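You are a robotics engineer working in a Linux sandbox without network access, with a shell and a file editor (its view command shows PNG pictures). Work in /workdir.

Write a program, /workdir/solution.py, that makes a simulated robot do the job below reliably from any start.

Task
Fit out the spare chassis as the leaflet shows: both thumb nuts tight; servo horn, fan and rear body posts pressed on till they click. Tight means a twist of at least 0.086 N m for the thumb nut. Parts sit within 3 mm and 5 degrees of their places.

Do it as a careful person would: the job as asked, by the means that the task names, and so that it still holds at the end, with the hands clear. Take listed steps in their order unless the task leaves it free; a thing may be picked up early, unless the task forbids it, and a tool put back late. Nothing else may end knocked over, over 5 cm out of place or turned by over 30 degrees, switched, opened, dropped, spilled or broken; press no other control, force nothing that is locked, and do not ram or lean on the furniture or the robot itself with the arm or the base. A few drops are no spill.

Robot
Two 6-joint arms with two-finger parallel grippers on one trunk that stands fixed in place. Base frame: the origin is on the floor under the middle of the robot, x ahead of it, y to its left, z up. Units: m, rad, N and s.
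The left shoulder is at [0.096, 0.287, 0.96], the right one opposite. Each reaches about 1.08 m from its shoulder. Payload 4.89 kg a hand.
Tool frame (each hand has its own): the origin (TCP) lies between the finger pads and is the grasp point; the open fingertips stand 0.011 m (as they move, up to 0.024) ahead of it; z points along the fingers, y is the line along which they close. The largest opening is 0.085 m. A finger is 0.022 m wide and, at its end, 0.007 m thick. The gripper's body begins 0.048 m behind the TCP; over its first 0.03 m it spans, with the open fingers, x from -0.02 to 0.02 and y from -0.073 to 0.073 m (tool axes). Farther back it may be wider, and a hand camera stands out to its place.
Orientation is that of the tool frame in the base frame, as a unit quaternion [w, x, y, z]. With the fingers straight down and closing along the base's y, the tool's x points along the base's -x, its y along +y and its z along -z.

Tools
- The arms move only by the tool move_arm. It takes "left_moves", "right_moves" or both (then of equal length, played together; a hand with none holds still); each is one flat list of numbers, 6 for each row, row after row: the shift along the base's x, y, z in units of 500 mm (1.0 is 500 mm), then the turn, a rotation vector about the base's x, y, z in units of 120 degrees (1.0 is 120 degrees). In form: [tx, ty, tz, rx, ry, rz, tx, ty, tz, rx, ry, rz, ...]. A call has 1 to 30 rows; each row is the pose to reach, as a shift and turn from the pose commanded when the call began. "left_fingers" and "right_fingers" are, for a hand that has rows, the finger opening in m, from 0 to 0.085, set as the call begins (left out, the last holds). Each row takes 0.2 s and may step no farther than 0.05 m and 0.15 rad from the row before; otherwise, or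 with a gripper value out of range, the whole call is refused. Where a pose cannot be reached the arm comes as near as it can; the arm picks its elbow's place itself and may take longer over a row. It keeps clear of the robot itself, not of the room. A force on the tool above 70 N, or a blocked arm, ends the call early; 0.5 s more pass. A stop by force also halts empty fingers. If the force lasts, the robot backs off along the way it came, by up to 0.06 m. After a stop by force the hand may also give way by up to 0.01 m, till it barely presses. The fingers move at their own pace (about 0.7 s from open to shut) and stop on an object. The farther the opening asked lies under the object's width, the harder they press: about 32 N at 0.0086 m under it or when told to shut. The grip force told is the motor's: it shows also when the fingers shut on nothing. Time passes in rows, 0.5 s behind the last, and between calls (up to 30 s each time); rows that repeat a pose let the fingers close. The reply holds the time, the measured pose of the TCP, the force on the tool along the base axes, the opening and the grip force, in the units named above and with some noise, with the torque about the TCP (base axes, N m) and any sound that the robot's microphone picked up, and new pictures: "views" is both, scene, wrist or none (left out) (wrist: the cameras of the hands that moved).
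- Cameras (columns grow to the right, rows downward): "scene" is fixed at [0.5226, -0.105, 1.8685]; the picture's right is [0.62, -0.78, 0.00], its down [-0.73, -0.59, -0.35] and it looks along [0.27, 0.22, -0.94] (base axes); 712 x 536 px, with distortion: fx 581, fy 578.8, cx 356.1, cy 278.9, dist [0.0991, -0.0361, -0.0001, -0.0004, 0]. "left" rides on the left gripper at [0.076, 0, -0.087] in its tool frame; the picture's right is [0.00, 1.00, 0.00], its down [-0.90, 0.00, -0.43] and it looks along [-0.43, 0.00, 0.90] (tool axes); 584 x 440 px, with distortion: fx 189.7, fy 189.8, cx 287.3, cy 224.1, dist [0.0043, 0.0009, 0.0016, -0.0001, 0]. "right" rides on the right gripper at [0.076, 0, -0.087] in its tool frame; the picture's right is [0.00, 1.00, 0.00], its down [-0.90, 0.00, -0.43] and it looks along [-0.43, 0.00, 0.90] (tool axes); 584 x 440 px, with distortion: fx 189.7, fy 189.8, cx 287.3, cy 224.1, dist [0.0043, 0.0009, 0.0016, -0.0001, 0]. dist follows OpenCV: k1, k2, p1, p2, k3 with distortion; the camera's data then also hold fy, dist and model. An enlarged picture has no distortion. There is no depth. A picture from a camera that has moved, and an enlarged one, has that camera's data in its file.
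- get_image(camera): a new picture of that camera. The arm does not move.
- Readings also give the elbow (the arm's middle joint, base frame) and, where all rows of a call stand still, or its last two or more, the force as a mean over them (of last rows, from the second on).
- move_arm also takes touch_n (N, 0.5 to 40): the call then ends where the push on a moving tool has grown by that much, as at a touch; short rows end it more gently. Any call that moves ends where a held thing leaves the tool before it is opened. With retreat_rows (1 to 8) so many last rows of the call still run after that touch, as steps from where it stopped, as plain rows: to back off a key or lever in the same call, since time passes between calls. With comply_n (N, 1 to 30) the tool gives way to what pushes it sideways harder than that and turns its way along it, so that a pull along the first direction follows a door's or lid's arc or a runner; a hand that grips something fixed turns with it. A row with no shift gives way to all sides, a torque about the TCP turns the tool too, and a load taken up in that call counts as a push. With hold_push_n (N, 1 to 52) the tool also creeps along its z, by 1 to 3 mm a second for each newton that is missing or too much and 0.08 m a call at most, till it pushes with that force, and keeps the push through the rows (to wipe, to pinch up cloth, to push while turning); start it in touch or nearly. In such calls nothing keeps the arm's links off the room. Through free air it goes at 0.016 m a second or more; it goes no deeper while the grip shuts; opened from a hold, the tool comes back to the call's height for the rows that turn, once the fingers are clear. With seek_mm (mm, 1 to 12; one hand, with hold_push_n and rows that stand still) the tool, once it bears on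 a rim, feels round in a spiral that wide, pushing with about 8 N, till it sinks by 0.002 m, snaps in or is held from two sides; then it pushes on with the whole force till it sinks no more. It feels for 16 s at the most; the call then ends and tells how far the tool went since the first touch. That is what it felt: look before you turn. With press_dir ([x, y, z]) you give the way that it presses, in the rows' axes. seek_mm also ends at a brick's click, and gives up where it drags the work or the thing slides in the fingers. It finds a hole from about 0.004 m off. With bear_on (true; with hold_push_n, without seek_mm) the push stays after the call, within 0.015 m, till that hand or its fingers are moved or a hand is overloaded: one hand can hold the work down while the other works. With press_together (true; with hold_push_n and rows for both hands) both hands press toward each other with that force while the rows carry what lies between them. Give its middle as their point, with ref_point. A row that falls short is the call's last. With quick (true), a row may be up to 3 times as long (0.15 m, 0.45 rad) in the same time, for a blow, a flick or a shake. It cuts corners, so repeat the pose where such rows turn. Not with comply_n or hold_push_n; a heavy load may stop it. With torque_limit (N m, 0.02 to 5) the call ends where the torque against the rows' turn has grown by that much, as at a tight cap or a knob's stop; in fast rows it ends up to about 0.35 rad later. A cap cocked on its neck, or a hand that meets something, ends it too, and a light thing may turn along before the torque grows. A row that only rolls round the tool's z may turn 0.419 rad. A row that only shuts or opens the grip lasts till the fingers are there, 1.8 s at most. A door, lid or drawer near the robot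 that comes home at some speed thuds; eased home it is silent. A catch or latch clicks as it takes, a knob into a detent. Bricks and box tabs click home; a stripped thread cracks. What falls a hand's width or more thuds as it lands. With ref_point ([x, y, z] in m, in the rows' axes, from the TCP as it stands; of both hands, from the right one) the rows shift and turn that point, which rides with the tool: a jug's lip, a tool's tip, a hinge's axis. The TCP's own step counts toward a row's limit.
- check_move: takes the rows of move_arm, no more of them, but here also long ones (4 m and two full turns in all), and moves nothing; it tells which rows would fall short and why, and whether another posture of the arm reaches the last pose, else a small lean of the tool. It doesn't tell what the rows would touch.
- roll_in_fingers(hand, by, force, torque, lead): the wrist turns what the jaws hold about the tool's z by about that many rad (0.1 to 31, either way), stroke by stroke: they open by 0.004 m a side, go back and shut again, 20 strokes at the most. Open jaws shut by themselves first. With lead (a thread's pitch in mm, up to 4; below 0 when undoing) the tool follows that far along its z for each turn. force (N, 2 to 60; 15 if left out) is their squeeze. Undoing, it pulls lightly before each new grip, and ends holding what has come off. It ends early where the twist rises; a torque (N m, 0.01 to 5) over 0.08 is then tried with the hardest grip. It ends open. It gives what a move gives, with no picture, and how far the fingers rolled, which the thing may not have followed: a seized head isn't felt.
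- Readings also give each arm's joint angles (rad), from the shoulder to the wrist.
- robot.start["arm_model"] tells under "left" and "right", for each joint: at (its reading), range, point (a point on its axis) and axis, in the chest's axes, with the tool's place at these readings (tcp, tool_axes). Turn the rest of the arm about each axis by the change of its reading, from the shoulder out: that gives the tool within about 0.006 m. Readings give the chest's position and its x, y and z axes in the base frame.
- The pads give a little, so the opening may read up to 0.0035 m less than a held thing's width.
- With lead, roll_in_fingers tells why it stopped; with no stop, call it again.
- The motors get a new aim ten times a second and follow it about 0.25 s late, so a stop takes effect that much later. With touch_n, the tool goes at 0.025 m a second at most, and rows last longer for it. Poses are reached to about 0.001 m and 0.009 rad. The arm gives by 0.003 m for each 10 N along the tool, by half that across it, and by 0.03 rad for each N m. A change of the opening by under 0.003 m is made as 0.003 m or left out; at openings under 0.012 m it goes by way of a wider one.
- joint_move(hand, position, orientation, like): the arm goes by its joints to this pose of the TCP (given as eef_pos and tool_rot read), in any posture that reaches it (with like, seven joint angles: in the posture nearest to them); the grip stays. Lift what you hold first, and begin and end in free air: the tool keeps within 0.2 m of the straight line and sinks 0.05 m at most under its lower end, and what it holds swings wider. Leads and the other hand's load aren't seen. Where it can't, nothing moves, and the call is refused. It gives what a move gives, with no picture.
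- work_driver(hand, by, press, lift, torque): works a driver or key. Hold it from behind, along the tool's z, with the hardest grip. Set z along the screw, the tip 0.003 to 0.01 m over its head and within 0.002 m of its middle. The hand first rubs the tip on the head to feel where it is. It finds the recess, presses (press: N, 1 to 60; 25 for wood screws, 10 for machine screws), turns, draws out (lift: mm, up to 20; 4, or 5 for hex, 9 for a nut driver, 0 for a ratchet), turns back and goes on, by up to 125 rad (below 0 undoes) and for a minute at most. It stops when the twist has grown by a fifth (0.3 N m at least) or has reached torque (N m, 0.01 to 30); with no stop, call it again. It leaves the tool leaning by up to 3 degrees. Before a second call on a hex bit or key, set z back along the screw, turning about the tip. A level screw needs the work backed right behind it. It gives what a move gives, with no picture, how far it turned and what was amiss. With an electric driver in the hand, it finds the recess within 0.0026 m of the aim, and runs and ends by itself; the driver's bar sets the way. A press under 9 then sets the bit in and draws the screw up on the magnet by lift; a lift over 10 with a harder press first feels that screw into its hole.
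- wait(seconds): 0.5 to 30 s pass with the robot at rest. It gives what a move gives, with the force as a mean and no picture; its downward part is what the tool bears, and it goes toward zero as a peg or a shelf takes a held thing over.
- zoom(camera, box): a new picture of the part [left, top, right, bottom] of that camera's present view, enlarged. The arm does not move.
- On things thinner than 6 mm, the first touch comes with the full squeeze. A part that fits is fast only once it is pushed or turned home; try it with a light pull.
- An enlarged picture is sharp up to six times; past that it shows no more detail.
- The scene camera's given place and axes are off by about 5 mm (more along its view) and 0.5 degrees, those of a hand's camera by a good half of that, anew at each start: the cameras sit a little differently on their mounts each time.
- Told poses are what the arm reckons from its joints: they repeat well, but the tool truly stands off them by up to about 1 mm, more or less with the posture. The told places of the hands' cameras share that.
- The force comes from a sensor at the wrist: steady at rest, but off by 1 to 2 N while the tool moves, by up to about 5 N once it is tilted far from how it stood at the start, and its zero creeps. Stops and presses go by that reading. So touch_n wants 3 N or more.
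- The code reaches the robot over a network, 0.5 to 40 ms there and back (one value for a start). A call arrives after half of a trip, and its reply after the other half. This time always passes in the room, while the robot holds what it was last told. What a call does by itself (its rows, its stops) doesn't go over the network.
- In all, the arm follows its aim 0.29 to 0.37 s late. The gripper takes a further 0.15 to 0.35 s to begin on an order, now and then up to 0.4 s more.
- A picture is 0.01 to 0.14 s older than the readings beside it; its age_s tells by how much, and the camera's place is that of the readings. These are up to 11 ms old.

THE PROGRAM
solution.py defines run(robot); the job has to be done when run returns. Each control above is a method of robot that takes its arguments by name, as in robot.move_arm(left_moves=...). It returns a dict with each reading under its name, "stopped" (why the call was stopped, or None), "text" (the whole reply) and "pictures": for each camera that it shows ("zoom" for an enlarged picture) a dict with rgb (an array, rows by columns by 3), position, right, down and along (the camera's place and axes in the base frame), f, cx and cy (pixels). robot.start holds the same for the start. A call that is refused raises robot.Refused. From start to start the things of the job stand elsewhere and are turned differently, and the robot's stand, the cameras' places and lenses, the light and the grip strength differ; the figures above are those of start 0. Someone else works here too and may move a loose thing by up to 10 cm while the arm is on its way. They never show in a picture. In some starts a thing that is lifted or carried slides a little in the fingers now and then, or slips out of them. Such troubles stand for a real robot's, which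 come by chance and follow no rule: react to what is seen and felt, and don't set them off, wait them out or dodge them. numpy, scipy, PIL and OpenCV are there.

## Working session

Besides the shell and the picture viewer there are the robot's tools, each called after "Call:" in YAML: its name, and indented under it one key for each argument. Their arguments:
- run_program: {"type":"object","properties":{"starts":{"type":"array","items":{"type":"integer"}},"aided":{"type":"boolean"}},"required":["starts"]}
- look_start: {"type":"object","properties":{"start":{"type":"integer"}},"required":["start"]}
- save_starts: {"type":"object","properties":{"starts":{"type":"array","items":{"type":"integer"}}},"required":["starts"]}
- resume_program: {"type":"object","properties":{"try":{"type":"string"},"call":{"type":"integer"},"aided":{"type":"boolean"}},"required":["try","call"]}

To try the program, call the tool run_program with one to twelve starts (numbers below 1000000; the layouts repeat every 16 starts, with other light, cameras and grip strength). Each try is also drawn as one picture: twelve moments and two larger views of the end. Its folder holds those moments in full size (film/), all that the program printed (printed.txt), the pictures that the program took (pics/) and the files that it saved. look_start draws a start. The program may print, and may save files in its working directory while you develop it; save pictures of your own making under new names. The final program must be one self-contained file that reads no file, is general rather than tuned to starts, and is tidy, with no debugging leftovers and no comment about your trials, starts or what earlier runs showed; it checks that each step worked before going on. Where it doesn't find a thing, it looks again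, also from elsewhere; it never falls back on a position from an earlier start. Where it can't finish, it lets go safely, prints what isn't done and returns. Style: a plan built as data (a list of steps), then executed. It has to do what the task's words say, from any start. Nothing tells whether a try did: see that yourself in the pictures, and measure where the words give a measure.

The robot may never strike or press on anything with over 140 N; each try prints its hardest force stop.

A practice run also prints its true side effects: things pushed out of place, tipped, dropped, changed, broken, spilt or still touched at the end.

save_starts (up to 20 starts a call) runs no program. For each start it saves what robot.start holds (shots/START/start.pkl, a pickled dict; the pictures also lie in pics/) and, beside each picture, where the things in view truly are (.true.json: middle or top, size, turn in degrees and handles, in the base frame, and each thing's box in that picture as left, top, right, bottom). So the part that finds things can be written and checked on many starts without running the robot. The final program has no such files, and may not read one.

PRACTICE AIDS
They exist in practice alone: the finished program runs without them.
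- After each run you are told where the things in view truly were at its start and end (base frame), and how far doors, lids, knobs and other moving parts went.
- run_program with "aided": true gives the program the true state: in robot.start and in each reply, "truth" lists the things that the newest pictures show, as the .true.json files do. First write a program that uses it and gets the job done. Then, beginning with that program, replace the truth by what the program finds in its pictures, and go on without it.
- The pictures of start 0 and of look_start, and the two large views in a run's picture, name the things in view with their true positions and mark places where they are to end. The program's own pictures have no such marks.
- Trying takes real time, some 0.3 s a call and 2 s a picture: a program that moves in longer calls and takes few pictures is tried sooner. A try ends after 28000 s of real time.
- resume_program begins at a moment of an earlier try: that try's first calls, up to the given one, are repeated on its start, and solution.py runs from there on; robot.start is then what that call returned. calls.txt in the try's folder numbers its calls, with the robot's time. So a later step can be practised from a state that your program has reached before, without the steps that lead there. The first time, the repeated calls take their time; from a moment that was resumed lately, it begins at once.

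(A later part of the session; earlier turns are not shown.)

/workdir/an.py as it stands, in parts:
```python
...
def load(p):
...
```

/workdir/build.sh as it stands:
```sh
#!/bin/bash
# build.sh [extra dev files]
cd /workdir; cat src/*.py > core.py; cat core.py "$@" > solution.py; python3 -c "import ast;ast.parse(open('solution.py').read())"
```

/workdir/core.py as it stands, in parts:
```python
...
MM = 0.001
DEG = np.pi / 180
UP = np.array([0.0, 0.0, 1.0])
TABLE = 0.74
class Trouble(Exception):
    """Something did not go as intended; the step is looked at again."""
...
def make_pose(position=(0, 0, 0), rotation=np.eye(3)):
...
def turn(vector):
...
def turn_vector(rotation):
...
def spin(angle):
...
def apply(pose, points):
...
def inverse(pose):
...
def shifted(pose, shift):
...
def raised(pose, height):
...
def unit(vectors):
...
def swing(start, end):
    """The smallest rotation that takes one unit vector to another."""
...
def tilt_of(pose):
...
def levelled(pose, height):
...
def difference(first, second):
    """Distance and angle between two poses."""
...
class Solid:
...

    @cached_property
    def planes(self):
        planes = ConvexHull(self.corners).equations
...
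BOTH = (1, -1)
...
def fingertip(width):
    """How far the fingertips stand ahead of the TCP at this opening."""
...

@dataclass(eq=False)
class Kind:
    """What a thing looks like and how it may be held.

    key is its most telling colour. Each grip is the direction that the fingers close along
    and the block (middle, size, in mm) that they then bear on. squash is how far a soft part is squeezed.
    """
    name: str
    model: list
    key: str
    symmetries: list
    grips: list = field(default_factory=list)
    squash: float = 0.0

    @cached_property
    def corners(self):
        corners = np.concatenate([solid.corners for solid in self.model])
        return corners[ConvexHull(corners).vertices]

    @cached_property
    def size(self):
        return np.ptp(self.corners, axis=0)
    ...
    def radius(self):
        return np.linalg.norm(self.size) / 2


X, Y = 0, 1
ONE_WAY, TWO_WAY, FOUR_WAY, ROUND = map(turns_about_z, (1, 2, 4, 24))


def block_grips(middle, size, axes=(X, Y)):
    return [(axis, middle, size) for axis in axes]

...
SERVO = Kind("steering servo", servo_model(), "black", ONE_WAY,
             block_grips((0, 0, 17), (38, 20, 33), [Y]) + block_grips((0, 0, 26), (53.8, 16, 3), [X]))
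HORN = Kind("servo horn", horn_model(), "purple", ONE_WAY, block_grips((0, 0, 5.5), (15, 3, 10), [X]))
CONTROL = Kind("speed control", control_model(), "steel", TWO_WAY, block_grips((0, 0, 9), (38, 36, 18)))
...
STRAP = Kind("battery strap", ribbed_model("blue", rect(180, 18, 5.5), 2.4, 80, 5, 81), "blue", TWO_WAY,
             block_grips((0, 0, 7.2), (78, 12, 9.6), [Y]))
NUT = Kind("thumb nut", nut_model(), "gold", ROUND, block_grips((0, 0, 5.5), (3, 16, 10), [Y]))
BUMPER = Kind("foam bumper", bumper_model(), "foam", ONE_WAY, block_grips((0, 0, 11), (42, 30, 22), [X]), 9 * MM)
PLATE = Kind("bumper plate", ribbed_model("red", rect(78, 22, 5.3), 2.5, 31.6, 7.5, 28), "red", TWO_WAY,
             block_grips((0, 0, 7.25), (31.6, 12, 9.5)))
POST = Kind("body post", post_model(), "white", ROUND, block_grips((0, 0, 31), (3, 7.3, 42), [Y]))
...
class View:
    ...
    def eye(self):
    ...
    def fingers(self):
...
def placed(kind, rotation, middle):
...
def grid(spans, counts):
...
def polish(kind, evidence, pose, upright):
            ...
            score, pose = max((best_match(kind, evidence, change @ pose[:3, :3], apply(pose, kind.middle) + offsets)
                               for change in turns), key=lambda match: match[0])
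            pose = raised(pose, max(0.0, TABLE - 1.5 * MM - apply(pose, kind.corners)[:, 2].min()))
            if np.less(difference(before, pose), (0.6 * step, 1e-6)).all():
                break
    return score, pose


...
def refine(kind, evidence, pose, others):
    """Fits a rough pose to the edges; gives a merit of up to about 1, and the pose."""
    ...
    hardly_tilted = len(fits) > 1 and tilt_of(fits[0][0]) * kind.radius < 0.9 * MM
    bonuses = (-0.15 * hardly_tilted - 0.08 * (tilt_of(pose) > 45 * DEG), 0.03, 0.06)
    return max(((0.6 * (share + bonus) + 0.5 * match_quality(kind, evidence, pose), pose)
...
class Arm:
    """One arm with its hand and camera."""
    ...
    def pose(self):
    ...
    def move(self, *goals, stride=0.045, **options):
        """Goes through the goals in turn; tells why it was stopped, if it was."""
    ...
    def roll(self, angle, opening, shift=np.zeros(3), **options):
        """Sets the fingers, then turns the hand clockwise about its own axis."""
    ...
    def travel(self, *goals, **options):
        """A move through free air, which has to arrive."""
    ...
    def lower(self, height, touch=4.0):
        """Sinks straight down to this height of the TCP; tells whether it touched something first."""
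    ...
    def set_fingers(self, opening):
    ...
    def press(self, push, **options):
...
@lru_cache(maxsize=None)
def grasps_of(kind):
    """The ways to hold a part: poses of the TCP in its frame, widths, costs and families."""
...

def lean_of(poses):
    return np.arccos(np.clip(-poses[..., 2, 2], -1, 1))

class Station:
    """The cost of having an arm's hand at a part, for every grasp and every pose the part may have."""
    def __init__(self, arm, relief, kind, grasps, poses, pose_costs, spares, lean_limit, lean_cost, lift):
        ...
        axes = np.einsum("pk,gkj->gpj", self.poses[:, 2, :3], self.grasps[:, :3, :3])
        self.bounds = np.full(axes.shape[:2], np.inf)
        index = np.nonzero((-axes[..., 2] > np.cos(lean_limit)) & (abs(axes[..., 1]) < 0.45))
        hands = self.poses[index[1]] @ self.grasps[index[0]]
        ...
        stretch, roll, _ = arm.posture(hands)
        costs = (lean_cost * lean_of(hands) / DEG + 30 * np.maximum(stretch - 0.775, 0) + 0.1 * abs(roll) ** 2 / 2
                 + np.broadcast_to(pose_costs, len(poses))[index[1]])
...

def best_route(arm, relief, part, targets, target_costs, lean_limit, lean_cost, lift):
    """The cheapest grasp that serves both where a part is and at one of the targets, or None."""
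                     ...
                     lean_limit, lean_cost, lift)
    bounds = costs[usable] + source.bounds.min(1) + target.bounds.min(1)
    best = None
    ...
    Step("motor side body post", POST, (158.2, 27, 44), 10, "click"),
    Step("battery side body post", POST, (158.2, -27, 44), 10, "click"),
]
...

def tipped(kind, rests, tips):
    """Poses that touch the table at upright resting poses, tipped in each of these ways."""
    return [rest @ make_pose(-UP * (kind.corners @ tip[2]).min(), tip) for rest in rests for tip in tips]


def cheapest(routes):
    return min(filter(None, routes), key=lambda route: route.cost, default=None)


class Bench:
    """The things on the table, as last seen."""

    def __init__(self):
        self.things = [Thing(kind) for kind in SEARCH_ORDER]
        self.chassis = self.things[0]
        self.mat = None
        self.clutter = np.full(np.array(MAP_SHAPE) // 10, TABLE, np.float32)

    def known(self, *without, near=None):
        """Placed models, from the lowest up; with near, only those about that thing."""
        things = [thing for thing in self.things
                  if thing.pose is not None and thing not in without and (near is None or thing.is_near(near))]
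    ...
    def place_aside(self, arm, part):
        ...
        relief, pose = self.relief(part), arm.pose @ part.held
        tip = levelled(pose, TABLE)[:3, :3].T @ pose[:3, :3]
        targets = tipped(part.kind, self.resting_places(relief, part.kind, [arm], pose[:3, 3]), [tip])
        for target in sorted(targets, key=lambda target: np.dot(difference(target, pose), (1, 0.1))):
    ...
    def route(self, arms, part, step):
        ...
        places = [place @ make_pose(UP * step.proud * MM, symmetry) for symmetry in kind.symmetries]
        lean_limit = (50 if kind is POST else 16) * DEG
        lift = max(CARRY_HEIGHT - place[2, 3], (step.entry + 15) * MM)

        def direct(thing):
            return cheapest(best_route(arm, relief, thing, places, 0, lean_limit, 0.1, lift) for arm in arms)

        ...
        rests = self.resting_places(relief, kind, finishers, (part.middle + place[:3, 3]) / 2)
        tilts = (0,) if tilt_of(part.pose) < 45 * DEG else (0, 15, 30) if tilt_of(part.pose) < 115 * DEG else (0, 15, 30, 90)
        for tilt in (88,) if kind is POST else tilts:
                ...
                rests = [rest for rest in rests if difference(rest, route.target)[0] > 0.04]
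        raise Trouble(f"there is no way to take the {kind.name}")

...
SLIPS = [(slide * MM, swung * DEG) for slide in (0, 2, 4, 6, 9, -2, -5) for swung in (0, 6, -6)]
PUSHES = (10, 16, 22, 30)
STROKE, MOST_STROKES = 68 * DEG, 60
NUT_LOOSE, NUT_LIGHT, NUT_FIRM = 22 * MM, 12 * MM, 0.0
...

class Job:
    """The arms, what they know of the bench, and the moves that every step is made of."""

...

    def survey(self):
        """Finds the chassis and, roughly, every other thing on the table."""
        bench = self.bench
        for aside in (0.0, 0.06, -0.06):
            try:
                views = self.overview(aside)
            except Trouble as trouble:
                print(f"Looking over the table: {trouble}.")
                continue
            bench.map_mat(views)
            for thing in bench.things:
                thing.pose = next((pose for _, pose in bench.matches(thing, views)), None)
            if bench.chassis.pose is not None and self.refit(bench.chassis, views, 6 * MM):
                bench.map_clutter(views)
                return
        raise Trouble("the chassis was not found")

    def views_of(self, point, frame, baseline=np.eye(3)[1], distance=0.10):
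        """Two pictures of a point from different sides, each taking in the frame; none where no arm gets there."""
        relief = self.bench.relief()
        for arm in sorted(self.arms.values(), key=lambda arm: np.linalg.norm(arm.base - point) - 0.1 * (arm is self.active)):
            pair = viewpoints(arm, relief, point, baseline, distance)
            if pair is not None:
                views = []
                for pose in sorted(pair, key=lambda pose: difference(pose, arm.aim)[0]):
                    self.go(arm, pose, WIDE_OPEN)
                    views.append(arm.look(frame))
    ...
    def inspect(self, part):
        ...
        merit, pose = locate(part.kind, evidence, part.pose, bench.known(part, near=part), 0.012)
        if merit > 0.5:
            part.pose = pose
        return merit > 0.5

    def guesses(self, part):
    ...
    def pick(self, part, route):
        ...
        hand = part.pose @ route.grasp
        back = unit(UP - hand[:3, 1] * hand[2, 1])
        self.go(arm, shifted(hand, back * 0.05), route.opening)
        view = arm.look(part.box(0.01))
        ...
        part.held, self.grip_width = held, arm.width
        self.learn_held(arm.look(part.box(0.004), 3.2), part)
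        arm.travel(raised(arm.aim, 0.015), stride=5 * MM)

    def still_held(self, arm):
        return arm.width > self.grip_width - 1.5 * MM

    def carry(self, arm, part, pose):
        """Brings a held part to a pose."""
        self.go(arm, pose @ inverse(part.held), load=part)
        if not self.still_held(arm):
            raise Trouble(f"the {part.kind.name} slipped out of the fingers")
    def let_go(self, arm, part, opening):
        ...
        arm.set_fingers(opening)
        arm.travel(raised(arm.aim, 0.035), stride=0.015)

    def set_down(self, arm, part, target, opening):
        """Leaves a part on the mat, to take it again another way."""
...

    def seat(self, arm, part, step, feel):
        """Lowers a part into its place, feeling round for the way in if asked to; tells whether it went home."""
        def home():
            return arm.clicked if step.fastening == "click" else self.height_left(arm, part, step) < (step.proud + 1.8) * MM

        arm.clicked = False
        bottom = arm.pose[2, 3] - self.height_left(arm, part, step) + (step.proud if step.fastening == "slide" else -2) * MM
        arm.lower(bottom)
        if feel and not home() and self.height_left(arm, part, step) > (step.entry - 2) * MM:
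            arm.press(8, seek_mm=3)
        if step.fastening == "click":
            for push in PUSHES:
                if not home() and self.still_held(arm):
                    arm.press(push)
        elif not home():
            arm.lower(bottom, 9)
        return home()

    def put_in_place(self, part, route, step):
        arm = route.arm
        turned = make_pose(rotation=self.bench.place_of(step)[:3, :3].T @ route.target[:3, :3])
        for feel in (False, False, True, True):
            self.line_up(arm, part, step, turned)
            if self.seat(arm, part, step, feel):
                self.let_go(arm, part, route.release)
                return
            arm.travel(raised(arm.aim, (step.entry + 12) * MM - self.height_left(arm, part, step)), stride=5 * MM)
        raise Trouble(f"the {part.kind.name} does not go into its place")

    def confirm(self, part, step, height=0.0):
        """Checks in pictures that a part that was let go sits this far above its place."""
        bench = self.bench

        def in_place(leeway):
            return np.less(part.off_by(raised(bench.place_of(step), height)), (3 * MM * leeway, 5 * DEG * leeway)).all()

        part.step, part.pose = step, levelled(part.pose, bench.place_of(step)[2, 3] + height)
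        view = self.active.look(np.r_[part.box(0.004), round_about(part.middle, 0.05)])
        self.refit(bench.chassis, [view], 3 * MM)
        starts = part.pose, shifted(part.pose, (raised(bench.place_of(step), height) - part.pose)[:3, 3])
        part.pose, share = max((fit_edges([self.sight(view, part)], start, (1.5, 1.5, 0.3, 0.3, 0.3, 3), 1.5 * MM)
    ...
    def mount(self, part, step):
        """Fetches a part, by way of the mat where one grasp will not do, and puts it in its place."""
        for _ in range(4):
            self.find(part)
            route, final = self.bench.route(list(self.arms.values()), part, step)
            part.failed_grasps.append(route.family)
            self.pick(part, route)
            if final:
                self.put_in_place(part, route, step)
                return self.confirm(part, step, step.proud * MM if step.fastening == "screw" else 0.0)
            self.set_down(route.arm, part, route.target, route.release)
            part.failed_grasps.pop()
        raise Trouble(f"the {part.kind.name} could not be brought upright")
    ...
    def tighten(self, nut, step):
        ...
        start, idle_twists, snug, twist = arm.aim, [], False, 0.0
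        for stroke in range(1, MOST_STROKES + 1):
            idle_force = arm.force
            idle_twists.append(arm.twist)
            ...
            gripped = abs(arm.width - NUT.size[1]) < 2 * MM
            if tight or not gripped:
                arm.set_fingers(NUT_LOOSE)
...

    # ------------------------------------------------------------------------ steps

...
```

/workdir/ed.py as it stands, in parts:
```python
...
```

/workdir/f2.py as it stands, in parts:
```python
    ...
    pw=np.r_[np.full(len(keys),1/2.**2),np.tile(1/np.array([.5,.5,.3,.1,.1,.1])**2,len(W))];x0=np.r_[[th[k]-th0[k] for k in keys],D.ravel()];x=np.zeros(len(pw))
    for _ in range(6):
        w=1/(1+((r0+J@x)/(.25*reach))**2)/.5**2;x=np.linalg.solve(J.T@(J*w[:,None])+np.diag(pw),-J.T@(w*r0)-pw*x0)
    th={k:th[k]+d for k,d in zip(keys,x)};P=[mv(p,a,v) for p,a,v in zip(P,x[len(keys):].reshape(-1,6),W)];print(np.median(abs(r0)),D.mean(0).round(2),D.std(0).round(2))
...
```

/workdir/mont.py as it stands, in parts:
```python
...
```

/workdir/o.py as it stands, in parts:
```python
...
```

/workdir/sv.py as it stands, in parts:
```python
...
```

```bash
cd /workdir && export OMP_NUM_THREADS=1; cp -r src old/src_3; python3 - <<'E'
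from ed import *
# ---- kinds
between(20,'''    key is its most telling colour. Each grip''','''    @cached_property
    def corners(self):''','''    key is its most telling colour. Each grip is the axis that the fingers close along, the block
    (middle, size, in mm) that they then bear on, and its slant about y in degrees. Makeshift grips
    only serve to fetch a part nearer or to turn it over. squash is how far a soft part is squeezed,
    and friction the push that the grip passes on without sliding.
    """
    name: str
    model: list
    key: str
    symmetries: list
    grips: list = field(default_factory=list)
    makeshift_grips: list = field(default_factory=list)
    squash: float = 0.0
    friction: float = 22.0

''')
sub(20,'''        return np.linalg.norm(self.size) / 2


X, Y = 0, 1''','''        return np.linalg.norm(self.size) / 2

    def overturned(self, pose, thickness=None):
        """The pose upside down, with the lowest so much of the part in the same place."""
        return pose @ make_pose(UP * (thickness or self.size[Z]), turn([np.pi, 0, 0]))


X, Y, Z = range(3)''')
sub(20,'''def block_grips(middle, size, axes=(X, Y)):
    return [(axis, middle, size) for axis in axes]''','''def block_grips(middle, size, axes=(X, Y), slants=(0,)):
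    return [(axis, middle, size, slant) for axis in axes for slant in slants]''')
sub(20,'''block_grips((0, 0, 5.5), (15, 3, 10), [X]))''','''block_grips((0, 0, 5.5), (15, 3, 10), [X]),
            block_grips((0, 0, 6), (12, 12, 12), [Z]), friction=10)''')
sub(20,'''             block_grips((0, 0, 7.2), (78, 12, 9.6), [Y]))''','''             block_grips((0, 0, 7.2), (78, 12, 9.6), [Y]),
             block_grips((0, 0, 6), (78, 12, 12), [Z]) + block_grips((0, 0, 1.2), (170, 18, 2.4), [Y]))''')
sub(20,'''block_grips((0, 0, 11), (42, 30, 22), [X]), 9 * MM)''','''block_grips((0, 0, 11), (42, 30, 22), [X]),
              block_grips((0, 0, 11), (44.5, 30, 14), [X], (10, -10)) + block_grips((0, 0, 11), (46, 30, 9.6), [X], (16, -16))
              + block_grips((0, 0, 11), (38, 60, 22), [Z]), squash=9 * MM)''')
sub(20,'''             block_grips((0, 0, 7.25), (31.6, 12, 9.5)))''','''             block_grips((0, 0, 7.25), (31.6, 12, 9.5)),
             block_grips((0, 0, 6), (30, 12, 12), [Z]) + block_grips((0, 0, 1.25), (78, 22, 2.5)))''')
# ---- locate
sub(35,'''    bonuses = (-0.15 * hardly_tilted - 0.08 * (tilt_of(pose) > 45 * DEG), 0.03, 0.06)''',
'''    bonuses = (-0.15 * hardly_tilted - 0.08 * round(tilt_of(pose) / (90 * DEG)), 0.03, 0.06)''')
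sub(35,'''                           key=lambda match: match[0])
    return best
''','''                           key=lambda match: match[0])
    if tilt_of(best[1]) > 135 * DEG:
        twins = [refine(kind, evidence, kind.overturned(best[1], thickness), others) for thickness in (2.5 * MM, None)]
        best = max(best, *twins, key=lambda match: match[0])
    return best
''')
# ---- grasps
between(50,'def grasps_of(kind):','def lean_of','''def grasps_of(kind, makeshift):
    """The ways to hold a part: poses of the TCP in its frame, widths, costs and families."""
    poses, widths, costs, families = [], [], [], []
    for grip in kind.grips + kind.makeshift_grips * makeshift:
        axis, middle, size, slant = grip
        block, size = make_pose(np.array(middle) * MM, turn([0, slant * DEG, 0])), np.array(size) * MM
        patch = grid(size / 2 * (np.arange(3) != axis), np.where(np.arange(3) == axis, 1, 17))
        area = np.prod(np.delete(size, axis))
        full_area = np.prod(np.minimum(np.delete(size, axis), (22 * MM, 14 * MM)))
        cost = 8 * size[axis] + 0.1 * abs(slant) + (grip not in kind.grips)
        for sign in BOTH[:2 if len(kind.symmetries) == 1 or axis == Z else 1]:
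            for angle in np.arange(-180, 180, 7.5) * DEG:
                closing = np.eye(3)[axis] * sign
                along = turn(closing * angle) @ -np.eye(3)[Y if axis == Z else Z]
                rotation = np.c_[np.cross(closing, along), closing, along]
                across, _, deep = (patch @ rotation).T
                for depth in np.arange(deep.min() + 4 * MM, min(deep.max() + 5 * MM, deep.min() + 0.04), 1.0 * MM):
                    for aside in np.array([0, 4, -4, 8, -8, 12, -12, 16, -16]) * MM:
                        outside = np.maximum(np.c_[abs(across - aside) - 5.9 * MM, deep - depth + 5 * MM], 0)
                        touched = (np.linalg.norm(outside, axis=1) < 5 * MM) & (deep > depth - 36 * MM)
                        hold = np.sqrt(touched.mean() * area / full_area)
                        if hold > 0.52:
                            off_centre = np.linalg.norm(patch[touched].mean(0)[:2])
                            tcp = aside * rotation[:, 0] + (depth - fingertip(size[axis])) * along
                            poses.append(block @ make_pose(tcp, rotation))
                            widths.append(size[axis])
                            costs.append(cost + 5 * max(0.0, 1 - hold) + 120 * off_centre + 20 * abs(aside))
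                            families.append(hash((grip, sign, angle)))
    return tuple(map(np.array, (poses, widths, costs, families)))


''')
between(50,'class Station:','        self.bounds = np.full','''@dataclass
class Limits:
    """How a hand may stand at a part, in degrees, and the spare openings (m) that it may have, with their costs."""
    lean: float
    lean_cost: float
    slant: float
    spares: tuple = ((8 * MM, 0.0), (4 * MM, 0.1))


TAKING = Limits(62, 0.01, 33, ((12 * MM, 0.0), (8 * MM, 0.3), (5 * MM, 0.8)))
LEAVING, FITTING, FITTING_POST = Limits(62, 0.02, 47), Limits(16, 0.1, 1), Limits(50, 0.1, 1)


class Station:
    """The cost of having an arm's hand at a part, for every grasp and every pose the part may have."""

    def __init__(self, arm, relief, grasps, widths, poses, pose_costs, limits, lift):
        self.relief, self.spares = relief, limits.spares
        self.poses, self.grasps, self.widths = np.array(poses), grasps, widths
        axes = np.einsum("pk,gkj->gpj", self.poses[:, 2, :3], self.grasps[:, :3, :3])
''')
sub(50,'''(-axes[..., 2] > np.cos(lean_limit)) & (abs(axes[..., 1]) < 0.45))''','''(-axes[..., Z] > np.cos(limits.lean * DEG)) & (abs(axes[..., Y]) < np.sin(limits.slant * DEG)))''')
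sub(50,'''costs = (lean_cost * lean_of(hands)''','''costs = (limits.lean_cost * lean_of(hands)''')
between(50,'def best_route(','    bounds = costs[usable] + source.bounds','''def best_route(arm, relief, part, targets, target_costs, limits, lift):
    """The cheapest grasp that serves both where a part is and at one of the targets, or None."""
    kind = part.kind
    poses, widths, costs, families = grasps_of(kind, limits is LEAVING)
    costs = costs + 0.8 * sum(families == family for family in part.failed_grasps)
    sources = [part.pose @ make_pose(rotation=symmetry) for symmetry in kind.symmetries]
    upward = np.unique(np.array(targets)[:, 2, :3].round(3), axis=0)
    usable = np.flatnonzero((poses[:, :3, 2] @ upward.T).min(1) < -np.cos(limits.lean * DEG))
    source = Station(arm, relief, poses[usable], widths[usable], sources, 0, TAKING, 0.08)
    bounds = source.bounds.min(1) + costs[usable]
    order = np.argsort(bounds)[:np.isfinite(bounds).sum()]
    if limits is LEAVING:
        shortlist = {}
        for index, grasp in zip(order, usable[order]):
            members = shortlist.setdefault(families[grasp], [])
            if len(members) < 8 and clears_part(kind, poses[grasp], widths[grasp]) and source.best(index)[0] < np.inf:
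                members.append(index)
        order = [index for members in shortlist.values() for index in members]
    if not len(order):
        return None
    usable, source.grasps, source.widths, source.bounds = (
        column[order] for column in (usable, source.grasps, source.widths, source.bounds))
    target = Station(arm, relief, source.grasps, source.widths, targets, target_costs, limits, lift)
''')
between(60,'def tipped(','def cheapest','''def tipped(kind, rests, tips):
    """Poses that touch the table at upright resting poses, tipped in each of these ways."""
    return [rest @ make_pose(-UP * (kind.corners @ tip[2]).min(), tip) for rest in rests for tip in tips]


def tip_of(pose):
    return levelled(pose, TABLE)[:3, :3].T @ pose[:3, :3]


def ways_to_leave(part):
    """Ways to tip a part as it is left on the mat, best first: so that it ends upright, on its side, or as it is."""
    kind, tilt = part.kind, tilt_of(part.pose) / DEG
    toppling = np.arctan(kind.size[[Y, X]] / kind.size[Z]) / DEG
    for angle in (88,) if kind is POST else (0, 15, 30, 42, 52) + (90, 108, 125) * int(tilt > 135):
        axes = [axis for axis in (X, Y) if angle < toppling[axis] - 4 or angle > 80]
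        if axes and angle < max(tilt, 1) + 90 * (kind is POST):
            yield [turn(np.eye(3)[axis] * s * angle * DEG) for axis in axes for s in BOTH][:4 if angle else 1]
    yield [tip_of(part.pose)]


''')
sub(60,'''        tip = levelled(pose, TABLE)[:3, :3].T @ pose[:3, :3]
        targets = tipped(part.kind, self.resting_places(relief, part.kind, [arm], pose[:3, 3]), [tip])''','''        targets = tipped(part.kind, self.resting_places(relief, part.kind, [arm], pose[:3, 3]), [tip_of(pose)])''')
sub(60,'''        lean_limit = (50 if kind is POST else 16) * DEG
''','''        limits = FITTING_POST if kind is POST else FITTING
''')
sub(60,'places, 0, lean_limit, 0.1, lift)','places, 0, limits, lift)')
between(60,'        tilts = (0,) if','        raise Trouble(f"there is no way to take','''        for tips in ways_to_leave(part):
            targets = tipped(kind, rests, tips)
            for _ in range(3):
                costs = [2 * np.linalg.norm(target[:3, 3] - place[:3, 3]) for target in targets]
                route = targets and cheapest(best_route(arm, relief, part, targets, costs, LEAVING, 0.09) for arm in arms)
                if not route:
                    break
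                if (tilt_of(route.target) > DEG and kind is not POST) or direct(Thing(kind, route.target)):
                    return route, False
                targets = [target for target in targets if difference(target, route.target)[0] > 0.04]
''')
# ---- job
sub(70,'''STROKE, MOST_STROKES = 68 * DEG, 60''','''STROKE, MOST_STROKES = 68 * DEG, 48''')
sub(70,'''PUSHES = (10, 16, 22, 30)''','''PUSHES = (10, 16, 22, 30, 40)''')
sub(70,'''class Job:
''','''def way_out(hand):
    """The most upward direction that runs between the fingers."""
    return unit(UP - hand[:3, Y] * hand[2, Y])


class Job:
''')
sub(70,'''        if merit > 0.5:
            part.pose = pose
''','''        if merit > 0.5:
            # Both ends of a nut look alike.
            part.pose = NUT.overturned(pose) if part.kind is NUT and pose[:3, Z] @ part.pose[:3, Z] < 0 else pose
''')
sub(70,'''        back = unit(UP - hand[:3, 1] * hand[2, 1])
''','''        back = way_out(hand)
''')
sub(70,'''        self.learn_held(arm.look(part.box(0.004), 3.2), part)
        arm.travel(raised(arm.aim, 0.015), stride=5 * MM)
''','''        self.learn_held(arm.look(part.box(0.004), 3.2), part)

    def lift(self, arm, part, step):
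        """Lifts a gripped part; tells whether it came, which one that is already fast in its place does not."""
        at_place = np.linalg.norm(part.middle - apply(self.bench.place_of(step), part.kind.middle)) < 7 * MM
        if at_place and step.fastening in ("click", "screw"):
            return not arm.move(raised(arm.aim, 0.015), stride=3 * MM, touch_n=4)
        arm.travel(raised(arm.aim, 0.015), stride=5 * MM)
        return True
''')
sub(70,'''        arm.travel(raised(arm.aim, 0.035), stride=0.015)

    def set_down''','''        arm.travel(shifted(arm.aim, way_out(arm.aim) * 0.035), stride=0.015)

    def set_down''')
between(70,'    def seat(','    def confirm(','''    def seat(self, arm, part, step, feel):
        """Lowers a part into its place, feeling round for the way in if asked to; tells whether it went in."""
        def is_in():
            return arm.clicked or self.height_left(arm, part, step) < (step.proud + 2) * MM

        arm.clicked = False
        bottom = arm.pose[2, 3] - self.height_left(arm, part, step) + (step.proud if step.fastening == "slide" else -2) * MM
        arm.lower(bottom)
        if feel and not is_in():
            arm.press(8, seek_mm=3)
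        if step.fastening == "click":
            for push in PUSHES:
                if push <= part.kind.friction and not arm.clicked and self.still_held(arm):
                    arm.press(push)
            if not arm.clicked:
                self.follow_held(arm.look(apply(arm.pose @ part.held, part.kind.corners), 3), part)
        elif not is_in():
            arm.lower(bottom, 9)
        return is_in()

    def press_home(self, arm, part, step):
        """Presses on a part that stands in the mouth of its place, with the fingertips, until it clicks."""
        opening = max(0.0, self.grip_width - 13 * MM)
        top = apply(self.bench.place_of(step), UP * part.kind.size[Z])
        hand = make_pose(top + UP * fingertip(opening), swing(arm.aim[:3, Z], -UP) @ arm.aim[:3, :3])
        self.go(arm, raised(hand, 0.016), opening)
        arm.lower(hand[2, 3] - 7 * MM)
        for push in PUSHES[1:]:
            if not arm.clicked:
                arm.press(push)
        arm.travel(raised(arm.aim, 0.03), opening=opening + 0.03)
        if not arm.clicked:
            raise Trouble(f"the {part.kind.name} does not click")

    def put_in_place(self, part, route, step):
        arm = route.arm
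        turned = make_pose(rotation=self.bench.place_of(step)[:3, :3].T @ route.target[:3, :3])
        for feel in (False, True, False, True):
            self.line_up(arm, part, step, turned)
            if self.seat(arm, part, step, feel):
                self.let_go(arm, part, route.release)
                if step.fastening == "click" and not arm.clicked:
                    self.press_home(arm, part, step)
                return
            arm.travel(raised(arm.aim, (step.entry + 12) * MM - self.height_left(arm, part, step)), stride=5 * MM)
        raise Trouble(f"the {part.kind.name} does not go into its place")

''')
sub(70,'''        if feel and not is_in():''','''        if feel and not is_in() and self.height_left(arm, part, step) > (step.entry - 2) * MM:''')
sub(70,'''        for _ in range(4):
            self.find(part)''','''        for _ in range(6):
            self.find(part)''')
sub(70,'''            self.pick(part, route)
''','''            self.pick(part, route)
            if not self.lift(route.arm, part, step):
                self.let_go(route.arm, part, route.opening)
                part.step, part.pose = step, self.bench.place_of(step)
                return
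''')
sub(70,'''                return self.confirm(part, step, step.proud * MM if step.fastening == "screw" else 0.0)''','''                self.confirm(part, step, step.proud * MM if step.fastening == "screw" else 0.0)
                return''')
between(70,'        for stroke in range(1, MOST_STROKES','            idle_force','''        for stroke in range(1, MOST_STROKES + 1):
''')
between(70,'            if tight or not gripped:','    # ------------------------------------------------------------------------ steps','''            if tight or not gripped or stroke == MOST_STROKES:
                break
            start = shifted(start, (arm.force - idle_force) * [1, 1, 0] * 0.07 * MM)
            arm.roll(turn_vector(inverse(arm.aim) @ start)[2], NUT_LOOSE, (start - arm.aim)[:3, 3])
            if stroke % 12 == 0:
                self.follow_chassis(arm.look(round_about(self.bench.place_of(step)[:3, 3], 0.05)))
                start = self.stroke_start(step, half_turn)
        arm.set_fingers(NUT_LOOSE)
        arm.travel(raised(arm.aim, 0.035), stride=0.015)
        if gripped and not (tight or snug):
            nut.step, nut.pose = None, NUT.overturned(nut.pose)
            raise Trouble("the nut does not take the thread this way up")
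        self.confirm(nut, step)
        if not (tight and gripped):
            raise Trouble("the nut is not tight yet")

''')
E
./build.sh && cat > t8.py <<'E'
from dv import *
import time
S0=pickle.load(open('shots/0/start.pkl','rb'));A=[Arm(None,h,dict(S0)) for h in('left','right')]
def settle(k,p):
    """where a tipped part comes to lie"""
    c=k.middle.copy()
    if k in(STRAP,PLATE): c[2]=.0046
    if k is SERVO: c[2]=.017
    H=ConvexHull(k.corners).equations;d=-p[2,:3]
    for _ in range(400):
        h=((k.corners-c)@d);i=h.argmax();r=k.corners[i]-c;g=r-d*(r@d);d=unit(d-unit(g)*.01)
    R=swing(p[:3,:3]@d,-UP)@p[:3,:3]
    if R[2,2]>.99: R=swing(R[:,2],UP)@R
    q=placed(k,R,apply(p,k.middle));return raised(q,TABLE-apply(q,k.corners)[:,2].min())
def chain(B,part,st):
    o='';t0=time.time()
    for k in range(6):
        try: r,fin=B.route(A,part,st)
        except Trouble: o+='NONE';break
        o+='%s%.0f/%.0f(%.1f)'%(r.arm.name[0],lean_of(r.source@r.grasp)/DEG,lean_of(r.target@r.grasp)/DEG,r.cost);part.pose=r.target
        if fin: break
        part.pose=settle(part.kind,r.target)
        if tilt_of(r.target)>.02: o+='T%.0f>%.0f '%(tilt_of(r.target)/DEG,tilt_of(part.pose)/DEG)
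    if time.time()-t0>8: o+='[%.0fs]'%(time.time()-t0)
    return o
def bench(s):
    B=Bench();B.mat=np.float32([[.58,-.6],[1.2,-.6],[1.2,.8],[.58,.8]])[:,None];B.clutter[84:]=1.09
    for k,p,t in true_poses(s):
        th=next(x for x in B.things if x.kind is k and x.pose is None);th.pose=p
        if t>20: th.pose=placed(k,p[:3,:3]@turn([t*DEG,0,0]),apply(p,k.middle))
    return B
if __name__=='__main__':
  for s in map(int,sys.argv[1:]):
    B=bench(s);o=''
    for st in PLAN:
        part=next(x for x in B.things if x.kind is st.kind and not x.step);c=chain(B,part,st)
        if c.count('(')!=1 or '[' in c or 'NONE' in c: o+=' '+st.name.split()[-1][:4]+':'+c
        part.step=st;part.pose=B.place_of(st)
    print(s,o,flush=True)
E
(python3 t8.py 3 9 4 6 > /tmp/a.txt &  python3 t8.py 15 8 12 5 > /tmp/b.txt; wait); cat /tmp/a.txt /tmp/b.txt
```

```text
3  fan:r30/30(3.6)l0/0(2.1) nut:l0/0(1.3)[9s] bump:l16/16(5.8)l0/0(3.2)[30s]
9  rece:l15/15(1.7)l0/0(1.4) fan:l30/30(3.3)l0/0(2.1) pack:r38/38(3.0)l0/0(2.9)[20s] stra:l19/39(6.0)T52>44 NONE[72s]
4 
6  fan:l45/45(4.7)l0/0(2.0) nut:l0/0(0.5)[11s]
15  cont:l37/38(2.8)l0/0(1.7)[9s] fan:r30/30(3.6)l0/0(2.1) pack:r8/8(3.9)[8s] nut:r15/60(3.0)T15>0 r0/0(0.8)[8s] bump:l38/37(3.3)l0/0(2.8)[30s]
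8  rece:l15/15(1.8)l0/0(1.3) nut:r0/0(0.4)[13s]
12  pack:l0/0(3.1)[9s] nut:r0/0(2.8)[8s]
5  cont:l38/38(2.9)l0/0(1.8) bump:l30/30(1.9)l0/0(2.9)[9s]
```

```bash
cd /workdir && export OMP_NUM_THREADS=1; python3 - <<'E'
from ed import *
sub(50,'Limits(16, 0.1, 1), Limits(50, 0.1, 1)','Limits(16, 0.1, 10), Limits(50, 0.1, 10)')
s=open('t8.py').read()
a=s.index("    H=ConvexHull");b=s.index("    R=swing(p[:3,:3]@d")
s=s[:a]+'''    d=-p[2,:3];rng=np.random.default_rng(0)
    for _ in range(1500):
        D=unit(d+np.r_[np.zeros((1,3)),rng.normal(size=(60,3))*rng.choice([.0003,.003,.02],(60,3))]);d=D[((k.corners-c)@D.T).max(0).argmin()]
'''+s[b:]
open('t8.py','w').write(s)
E
./build.sh; cat > t12.py <<'E'
from t8 import *
names=sys.argv[1:]
for st in PLAN:
    if st.name.split()[-1] not in names or 'rear' in st.name or 'battery side' in st.name: continue
    k=st.kind;seen=[]
    for tip in [turn([a*DEG,0,0]) for a in(95,-95,178)]+[turn([0,a*DEG,0]) for a in(90,-90)]:
        p=settle(k,placed(k,spin(.5)@tip,np.array([.8,-.4,.8])))
        if tilt_of(p)<.1 or any(min(np.linalg.norm(p[2,:3]-S@q) for S in k.symmetries)<.15 for q in seen): continue
        seen.append(p[2,:3])
        B=bench(0)
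        for s2 in PLAN[:PLAN.index(st)]:
            t=next(x for x in B.things if x.kind is s2.kind and not x.step);t.step=s2;t.pose=B.place_of(s2)
        part=next(x for x in B.things if x.kind is k and not x.step);part.pose=p
        print(k.name,p[2,:3].round(1),chain(B,part,st),flush=True)
E
(python3 t12.py servo horn control receiver fan pack > /tmp/a.txt 2>&1 &  python3 t12.py strap nut bumper plate post > /tmp/b.txt 2>&1; wait); cat /tmp/a.txt /tmp/b.txt
```

```text
steering servo [-0.  1.  0.] r52/38(2.2)l0/0(0.4)[12s]
steering servo [ 0. -1.  0.] r52/37(2.4)l0/0(0.3)
steering servo [-0.3 -0.  -1. ] r53/23(2.1)T90>74 l59/15(2.9)
steering servo [-1.   0.   0.3] r29/45(2.0)l0/0(0.4)
steering servo [ 1.  -0.   0.3] r52/23(2.0)l0/0(0.3)
servo horn [ 1.   0.2 -0. ] r56/43(4.1)T52>19 l19/0(1.5)[9s]
servo horn [ 0.  -0.2 -1. ] r55/45(2.4)T90>90 l34/56(4.1)T52>19 l19/0(1.3)
servo horn [-1.   0.2 -0. ] r56/43(4.0)T52>19 l19/0(1.7)
speed control [-0.   1.  -0.1] r48/45(3.1)l0/0(1.6)[12s]
speed control [-0.  0. -1.] r45/45(2.1)T90>93 l48/45(2.7)l0/0(1.7)
speed control [-1.   0.  -0.1] r33/45(2.0)T15>0 l0/0(1.8)
receiver [-0.  1.  0.] r52/23(1.8)T15>0 l0/0(1.2)[11s]
receiver [ 0. -0. -1.] r60/30(2.8)T90>90 l15/60(2.5)T15>0 l0/0(1.3)
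receiver [-1.  0.  0.] r30/45(1.9)T15>0 l0/0(1.3)
fan [-0.  1.  0.] r52/23(4.1)T15>0 l0/0(2.0)
fan [ 0. -0. -1.] r60/30(3.6)T90>90 l15/45(2.4)T30>0 l0/0(2.0)
battery pack [ 0.  1. -0.] r38/52(3.4)r0/0(2.9)[19s]
battery pack [ 0. -0. -1.] r53/38(2.6)T90>90 l15/60(2.9)T15>0 l0/0(2.8)
battery strap [ 0.   0.9 -0.3] r18/38(5.2)T52>0 l0/0(0.7)[34s]
battery strap [ 0.  0. -1.] r30/60(5.9)T90>180 l30/60(5.8)T90>180 l30/60(5.8)T90>180 l30/60(5.8)T90>180 l30/60(5.8)T90>180 l30/60(5.8)T90>180 [10s]
thumb nut [ 0.1  1.  -0. ] r60/15(3.3)T15>0 l0/0(0.8)
thumb nut [ 0.  0. -1.] r60/30(3.9)T90>90 l17/60(3.5)T15>0 l0/0(0.8)
foam bumper [ 1. -0.  0.] r1/38(3.8)T52>0 l0/0(2.9)[33s]
foam bumper [ 0.  0. -1.] r37/52(2.8)T90>90 l1/38(3.3)T52>0 l0/0(2.8)[12s]
foam bumper [-1.  0.  0.] r0/38(3.8)T52>0 l0/0(0.8)l0/0(3.2)[29s]
bumper plate [-0.   0.9 -0.5] r59/8(5.6)T52>0 l0/0(0.8)[19s]
bumper plate [-0.  0. -1.] r45/45(3.6)T90>180 l45/45(3.1)T90>180 l45/45(3.1)T90>180 l45/45(3.1)T90>180 l45/45(3.1)T90>180 l45/45(3.1)T90>180 [14s]
body post [ 0.1  1.  -0.1] r57/38(6.2)
body post [ 0.  0. -1.] r53/40(1.8)T88>94 r49/45(7.3)[10s]
```

```bash
cd /workdir && export OMP_NUM_THREADS=1; python3 - <<'E'
from ed import *
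sub(60,'''        axes = [axis for axis in (X, Y) if angle < toppling[axis] - 4 or angle > 80]''',
'''        axes = np.flatnonzero(angle < toppling - 4 if angle < 80 else breadths < 0.05)''')
sub(60,'''    toppling = np.arctan(kind.size[[Y, X]] / kind.size[Z]) / DEG''','''    breadths = kind.size[[Y, X]]
    toppling = np.arctan(breadths / kind.size[Z]) / DEG''')
sub(60,'if axes and angle <','if len(axes) and angle <')
E
./build.sh; python3 t12.py strap plate | grep " -1\. *\]" & cat > sv2.py <<'E'
# survey vs truth
from dv import *
for run in sys.argv[1:]:
    s=int(run.split('start')[1]);B=job_at(run,0).bench;T=true_poses(s);o=''
    for k,p,t in T:
        c=[x for x in B.things if x.kind is k and x.pose is not None]
        d=min([np.linalg.norm((x.middle-apply(p,k.middle))[:2]) for x in c],default=9)*1000
        if d>6: o+=' %s %.0f'%(k.name,d)
    print(run,o)
E
python3 sv2.py 026_start{0,1,3,8,9,15}; grep -m2 "matches body post" runs/026_start15/log.txt | cut -c1-150; wait; python3 sv.py 026_start15 2 1.2 2:post,wide 5:post,wide
```

```text
026_start0 
026_start1 
026_start3  thumb nut 88
026_start8 
026_start9 
026_start15  body post 46
  matches body post  0.65 [ 840.5 -220.6  763.8] T0.0 y0.0 | 0.38 [ 884.4 -219.   772.8] T0.0 y0.0 [1s]
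  matches body post  0.49 [1085.3 -167.4  754.8] T0.0 y18.3 | 0.38 [ 884.4 -219.   772.8] T0.0 y0.0 [1s]
battery strap [ 0.  0. -1.] r0/0(1.8)T180>180 l0/0(1.7)T180>180 l0/0(1.7)T180>180 l0/0(1.6)T180>180 l0/0(1.6)T180>180 l0/0(1.6)T180>180 [13s]
bumper plate [-0.  0. -1.] r38/52(5.9)T90>119 l7/60(5.0)T52>0 l0/0(1.4)[17s]
```

View /workdir/v/a.png

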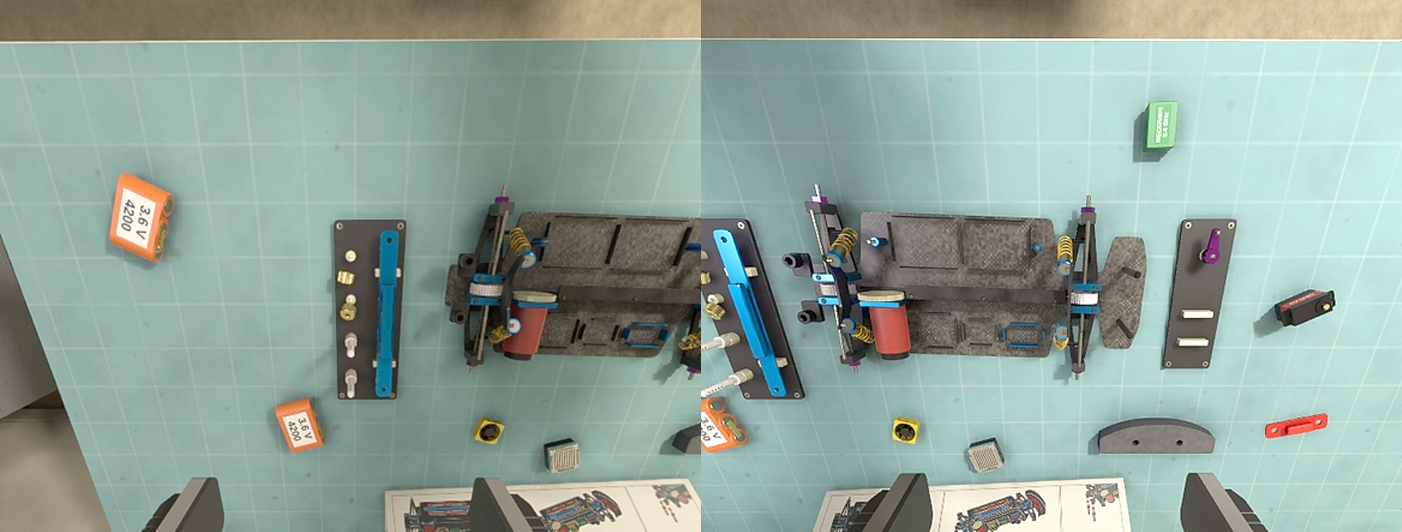

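```bash
cd /workdir && for s in 0 1 3 8 9 15; do sed -n '1,/STATE 0/p' runs/026_start$s/log.txt | grep "  matches" | sed -e 's/  matches //' -e 's/ \[.*//' | awk '{printf "%s %s ", substr($(NF-1),1,4), $NF}'; echo; done; sed -n '/STATE 8/,/STATE 10/p' runs/026_start3/log.txt | grep "locate\|matches" | cut -c1-150 | head -5;  sed -n '/STATE 12/,$p' runs/026_start9/log.txt | grep "locate\|matches" | cut -c1-150 | head -5
```

```text
chas 0.78 stan 0.50 stan 0.80 bump 0.76 pack 0.58 pack 0.50 stra 0.40 plat 0.55 serv 0.63 cont 0.61 rece 0.88 fan 0.30 horn 0.57 post 0.58 post 0.54 nut 0.31 nut 0.22 
chas 0.75 stan 0.78 stan 0.86 bump 0.90 pack 0.51 pack 0.51 stra 0.70 plat 0.52 serv 0.67 cont 0.70 rece 0.85 fan 0.27 horn 0.56 post 0.70 post 0.61 nut 0.69 nut 0.36 
chas 0.79 stan 0.78 stan 0.84 bump 0.80 pack 0.50 pack 0.47 stra 0.79 plat 0.55 serv 0.63 cont 0.86 rece 0.88 fan 0.14 horn 0.57 post 0.55 post 0.36 nut 0.72 nut 0.20 
chas 0.72 stan 0.63 stan 0.80 bump 0.91 pack 0.50 pack 0.44 stra 0.62 plat 0.49 serv 0.54 cont 0.60 rece 0.83 fan 0.22 horn 0.62 post 0.61 post 0.59 nut 0.77 nut 0.56 
chas 0.84 stan 0.74 stan 0.85 bump 0.86 pack 0.52 pack 0.52 stra 0.50 plat 0.55 serv 0.72 cont 0.65 rece 0.85 fan 0.27 horn 0.67 post 0.67 post 0.57 nut 0.66 nut 0.31 
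chas 0.76 stan 0.50 stan 0.82 bump 0.77 pack 0.54 pack 0.53 stra 0.62 plat 0.56 serv 0.55 cont 0.55 rece 0.75 fan 0.29 horn 0.61 post 0.65 post 0.49 nut 0.56 nut 0.33 
= locate thumb nut  [836.4  10.2 749. ] T0.0 y27.5  0.012 -> 0.92 [836.6  10.7 745.1] T0.0 y31.5 
= locate thumb nut  [767.2 153.2 785. ] T0.0 y27.5  0.012 -> 0.425 [767.7 149.3 754.4] T97.9 y164.0 [9s]
  matches thumb nut  0.30 [750.6 -16.7 758. ] T0.0 y0.0 | 0.15 [771.  155.1 758. ] T0.0 y13.7 [1s]
  matches thumb nut tumbled 0.43 [755.6 -25.7 754.2] T65.4 y-127.4 | 0.19 [770.4 157.7 767.7] T140.0 y-6.9 [10s]
= locate thumb nut  [755.6 -25.7 754.2] T65.4 y-127.4  0.012 -> 1.02 [751.9 -20.1 753. ] T0.0 y-6.3 
= locate body post  [ 886.7 -120.3  757.8] T0.0 y-10.5  0.012 -> 0.944 [ 886.  -119.4  757.2] T0.0 y-47.6 
= locate body post  [ 842.6 -120.6  757.8] T0.0 y5.2  0.012 -> 0.947 [ 842.3 -119.2  756.2] T0.0 y9.3 
```

```bash
cd /workdir && export OMP_NUM_THREADS=1; python3 - <<'E'
from ed import *
sub(60,'(90, 108, 125)','(90, 108, 135)')
between(60,'def tipped(','def tip_of','''def tipped(kind, rests, tips):
    """Poses that touch the table at upright resting poses, tipped in each of these ways; overturned ones hang just above."""
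    return [rest @ make_pose(UP * (5 * MM * (tip[2, 2] < -0.6) - (kind.corners @ tip[2]).min()), tip)
            for rest in rests for tip in tips]


''')
between(70,'    def survey(self):','    def views_of','''    def survey(self):
        """Finds the chassis and every other thing on the table, going close to those that are in doubt."""
        bench = self.bench
        for aside in (0.0, 0.06, -0.06):
            doubtful = []
            try:
                views = self.overview(aside)
            except Trouble as trouble:
                print(f"Looking over the table: {trouble}.")
                continue
            bench.map_mat(views)
            for thing in bench.things:
                quality, thing.pose = next(iter(bench.matches(thing, views)), (0.0, None))
                doubtful += [thing] * bool(thing.kind.grips and quality < 0.5 + 0.1 * (thing.kind is POST))
            if bench.chassis.pose is not None and self.refit(bench.chassis, views, 6 * MM):
                break
        else:
            raise Trouble("the chassis was not found")
        bench.map_clutter(views)
        for part in sorted(doubtful, key=lambda part: -part.kind.size[Z]):
            try:
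                self.find(part)
            except Trouble as trouble:
                print(f"Looking over the table: {trouble}.")

''')
E
./build.sh; python3 t12.py strap | grep " -1\. *\]"; ./build.sh dev.py o.py
```

```text
battery strap [ 0.  0. -1.] r0/45(3.1)T135>108 l18/38(5.0)T52>0 l0/0(0.8)[40s]
```

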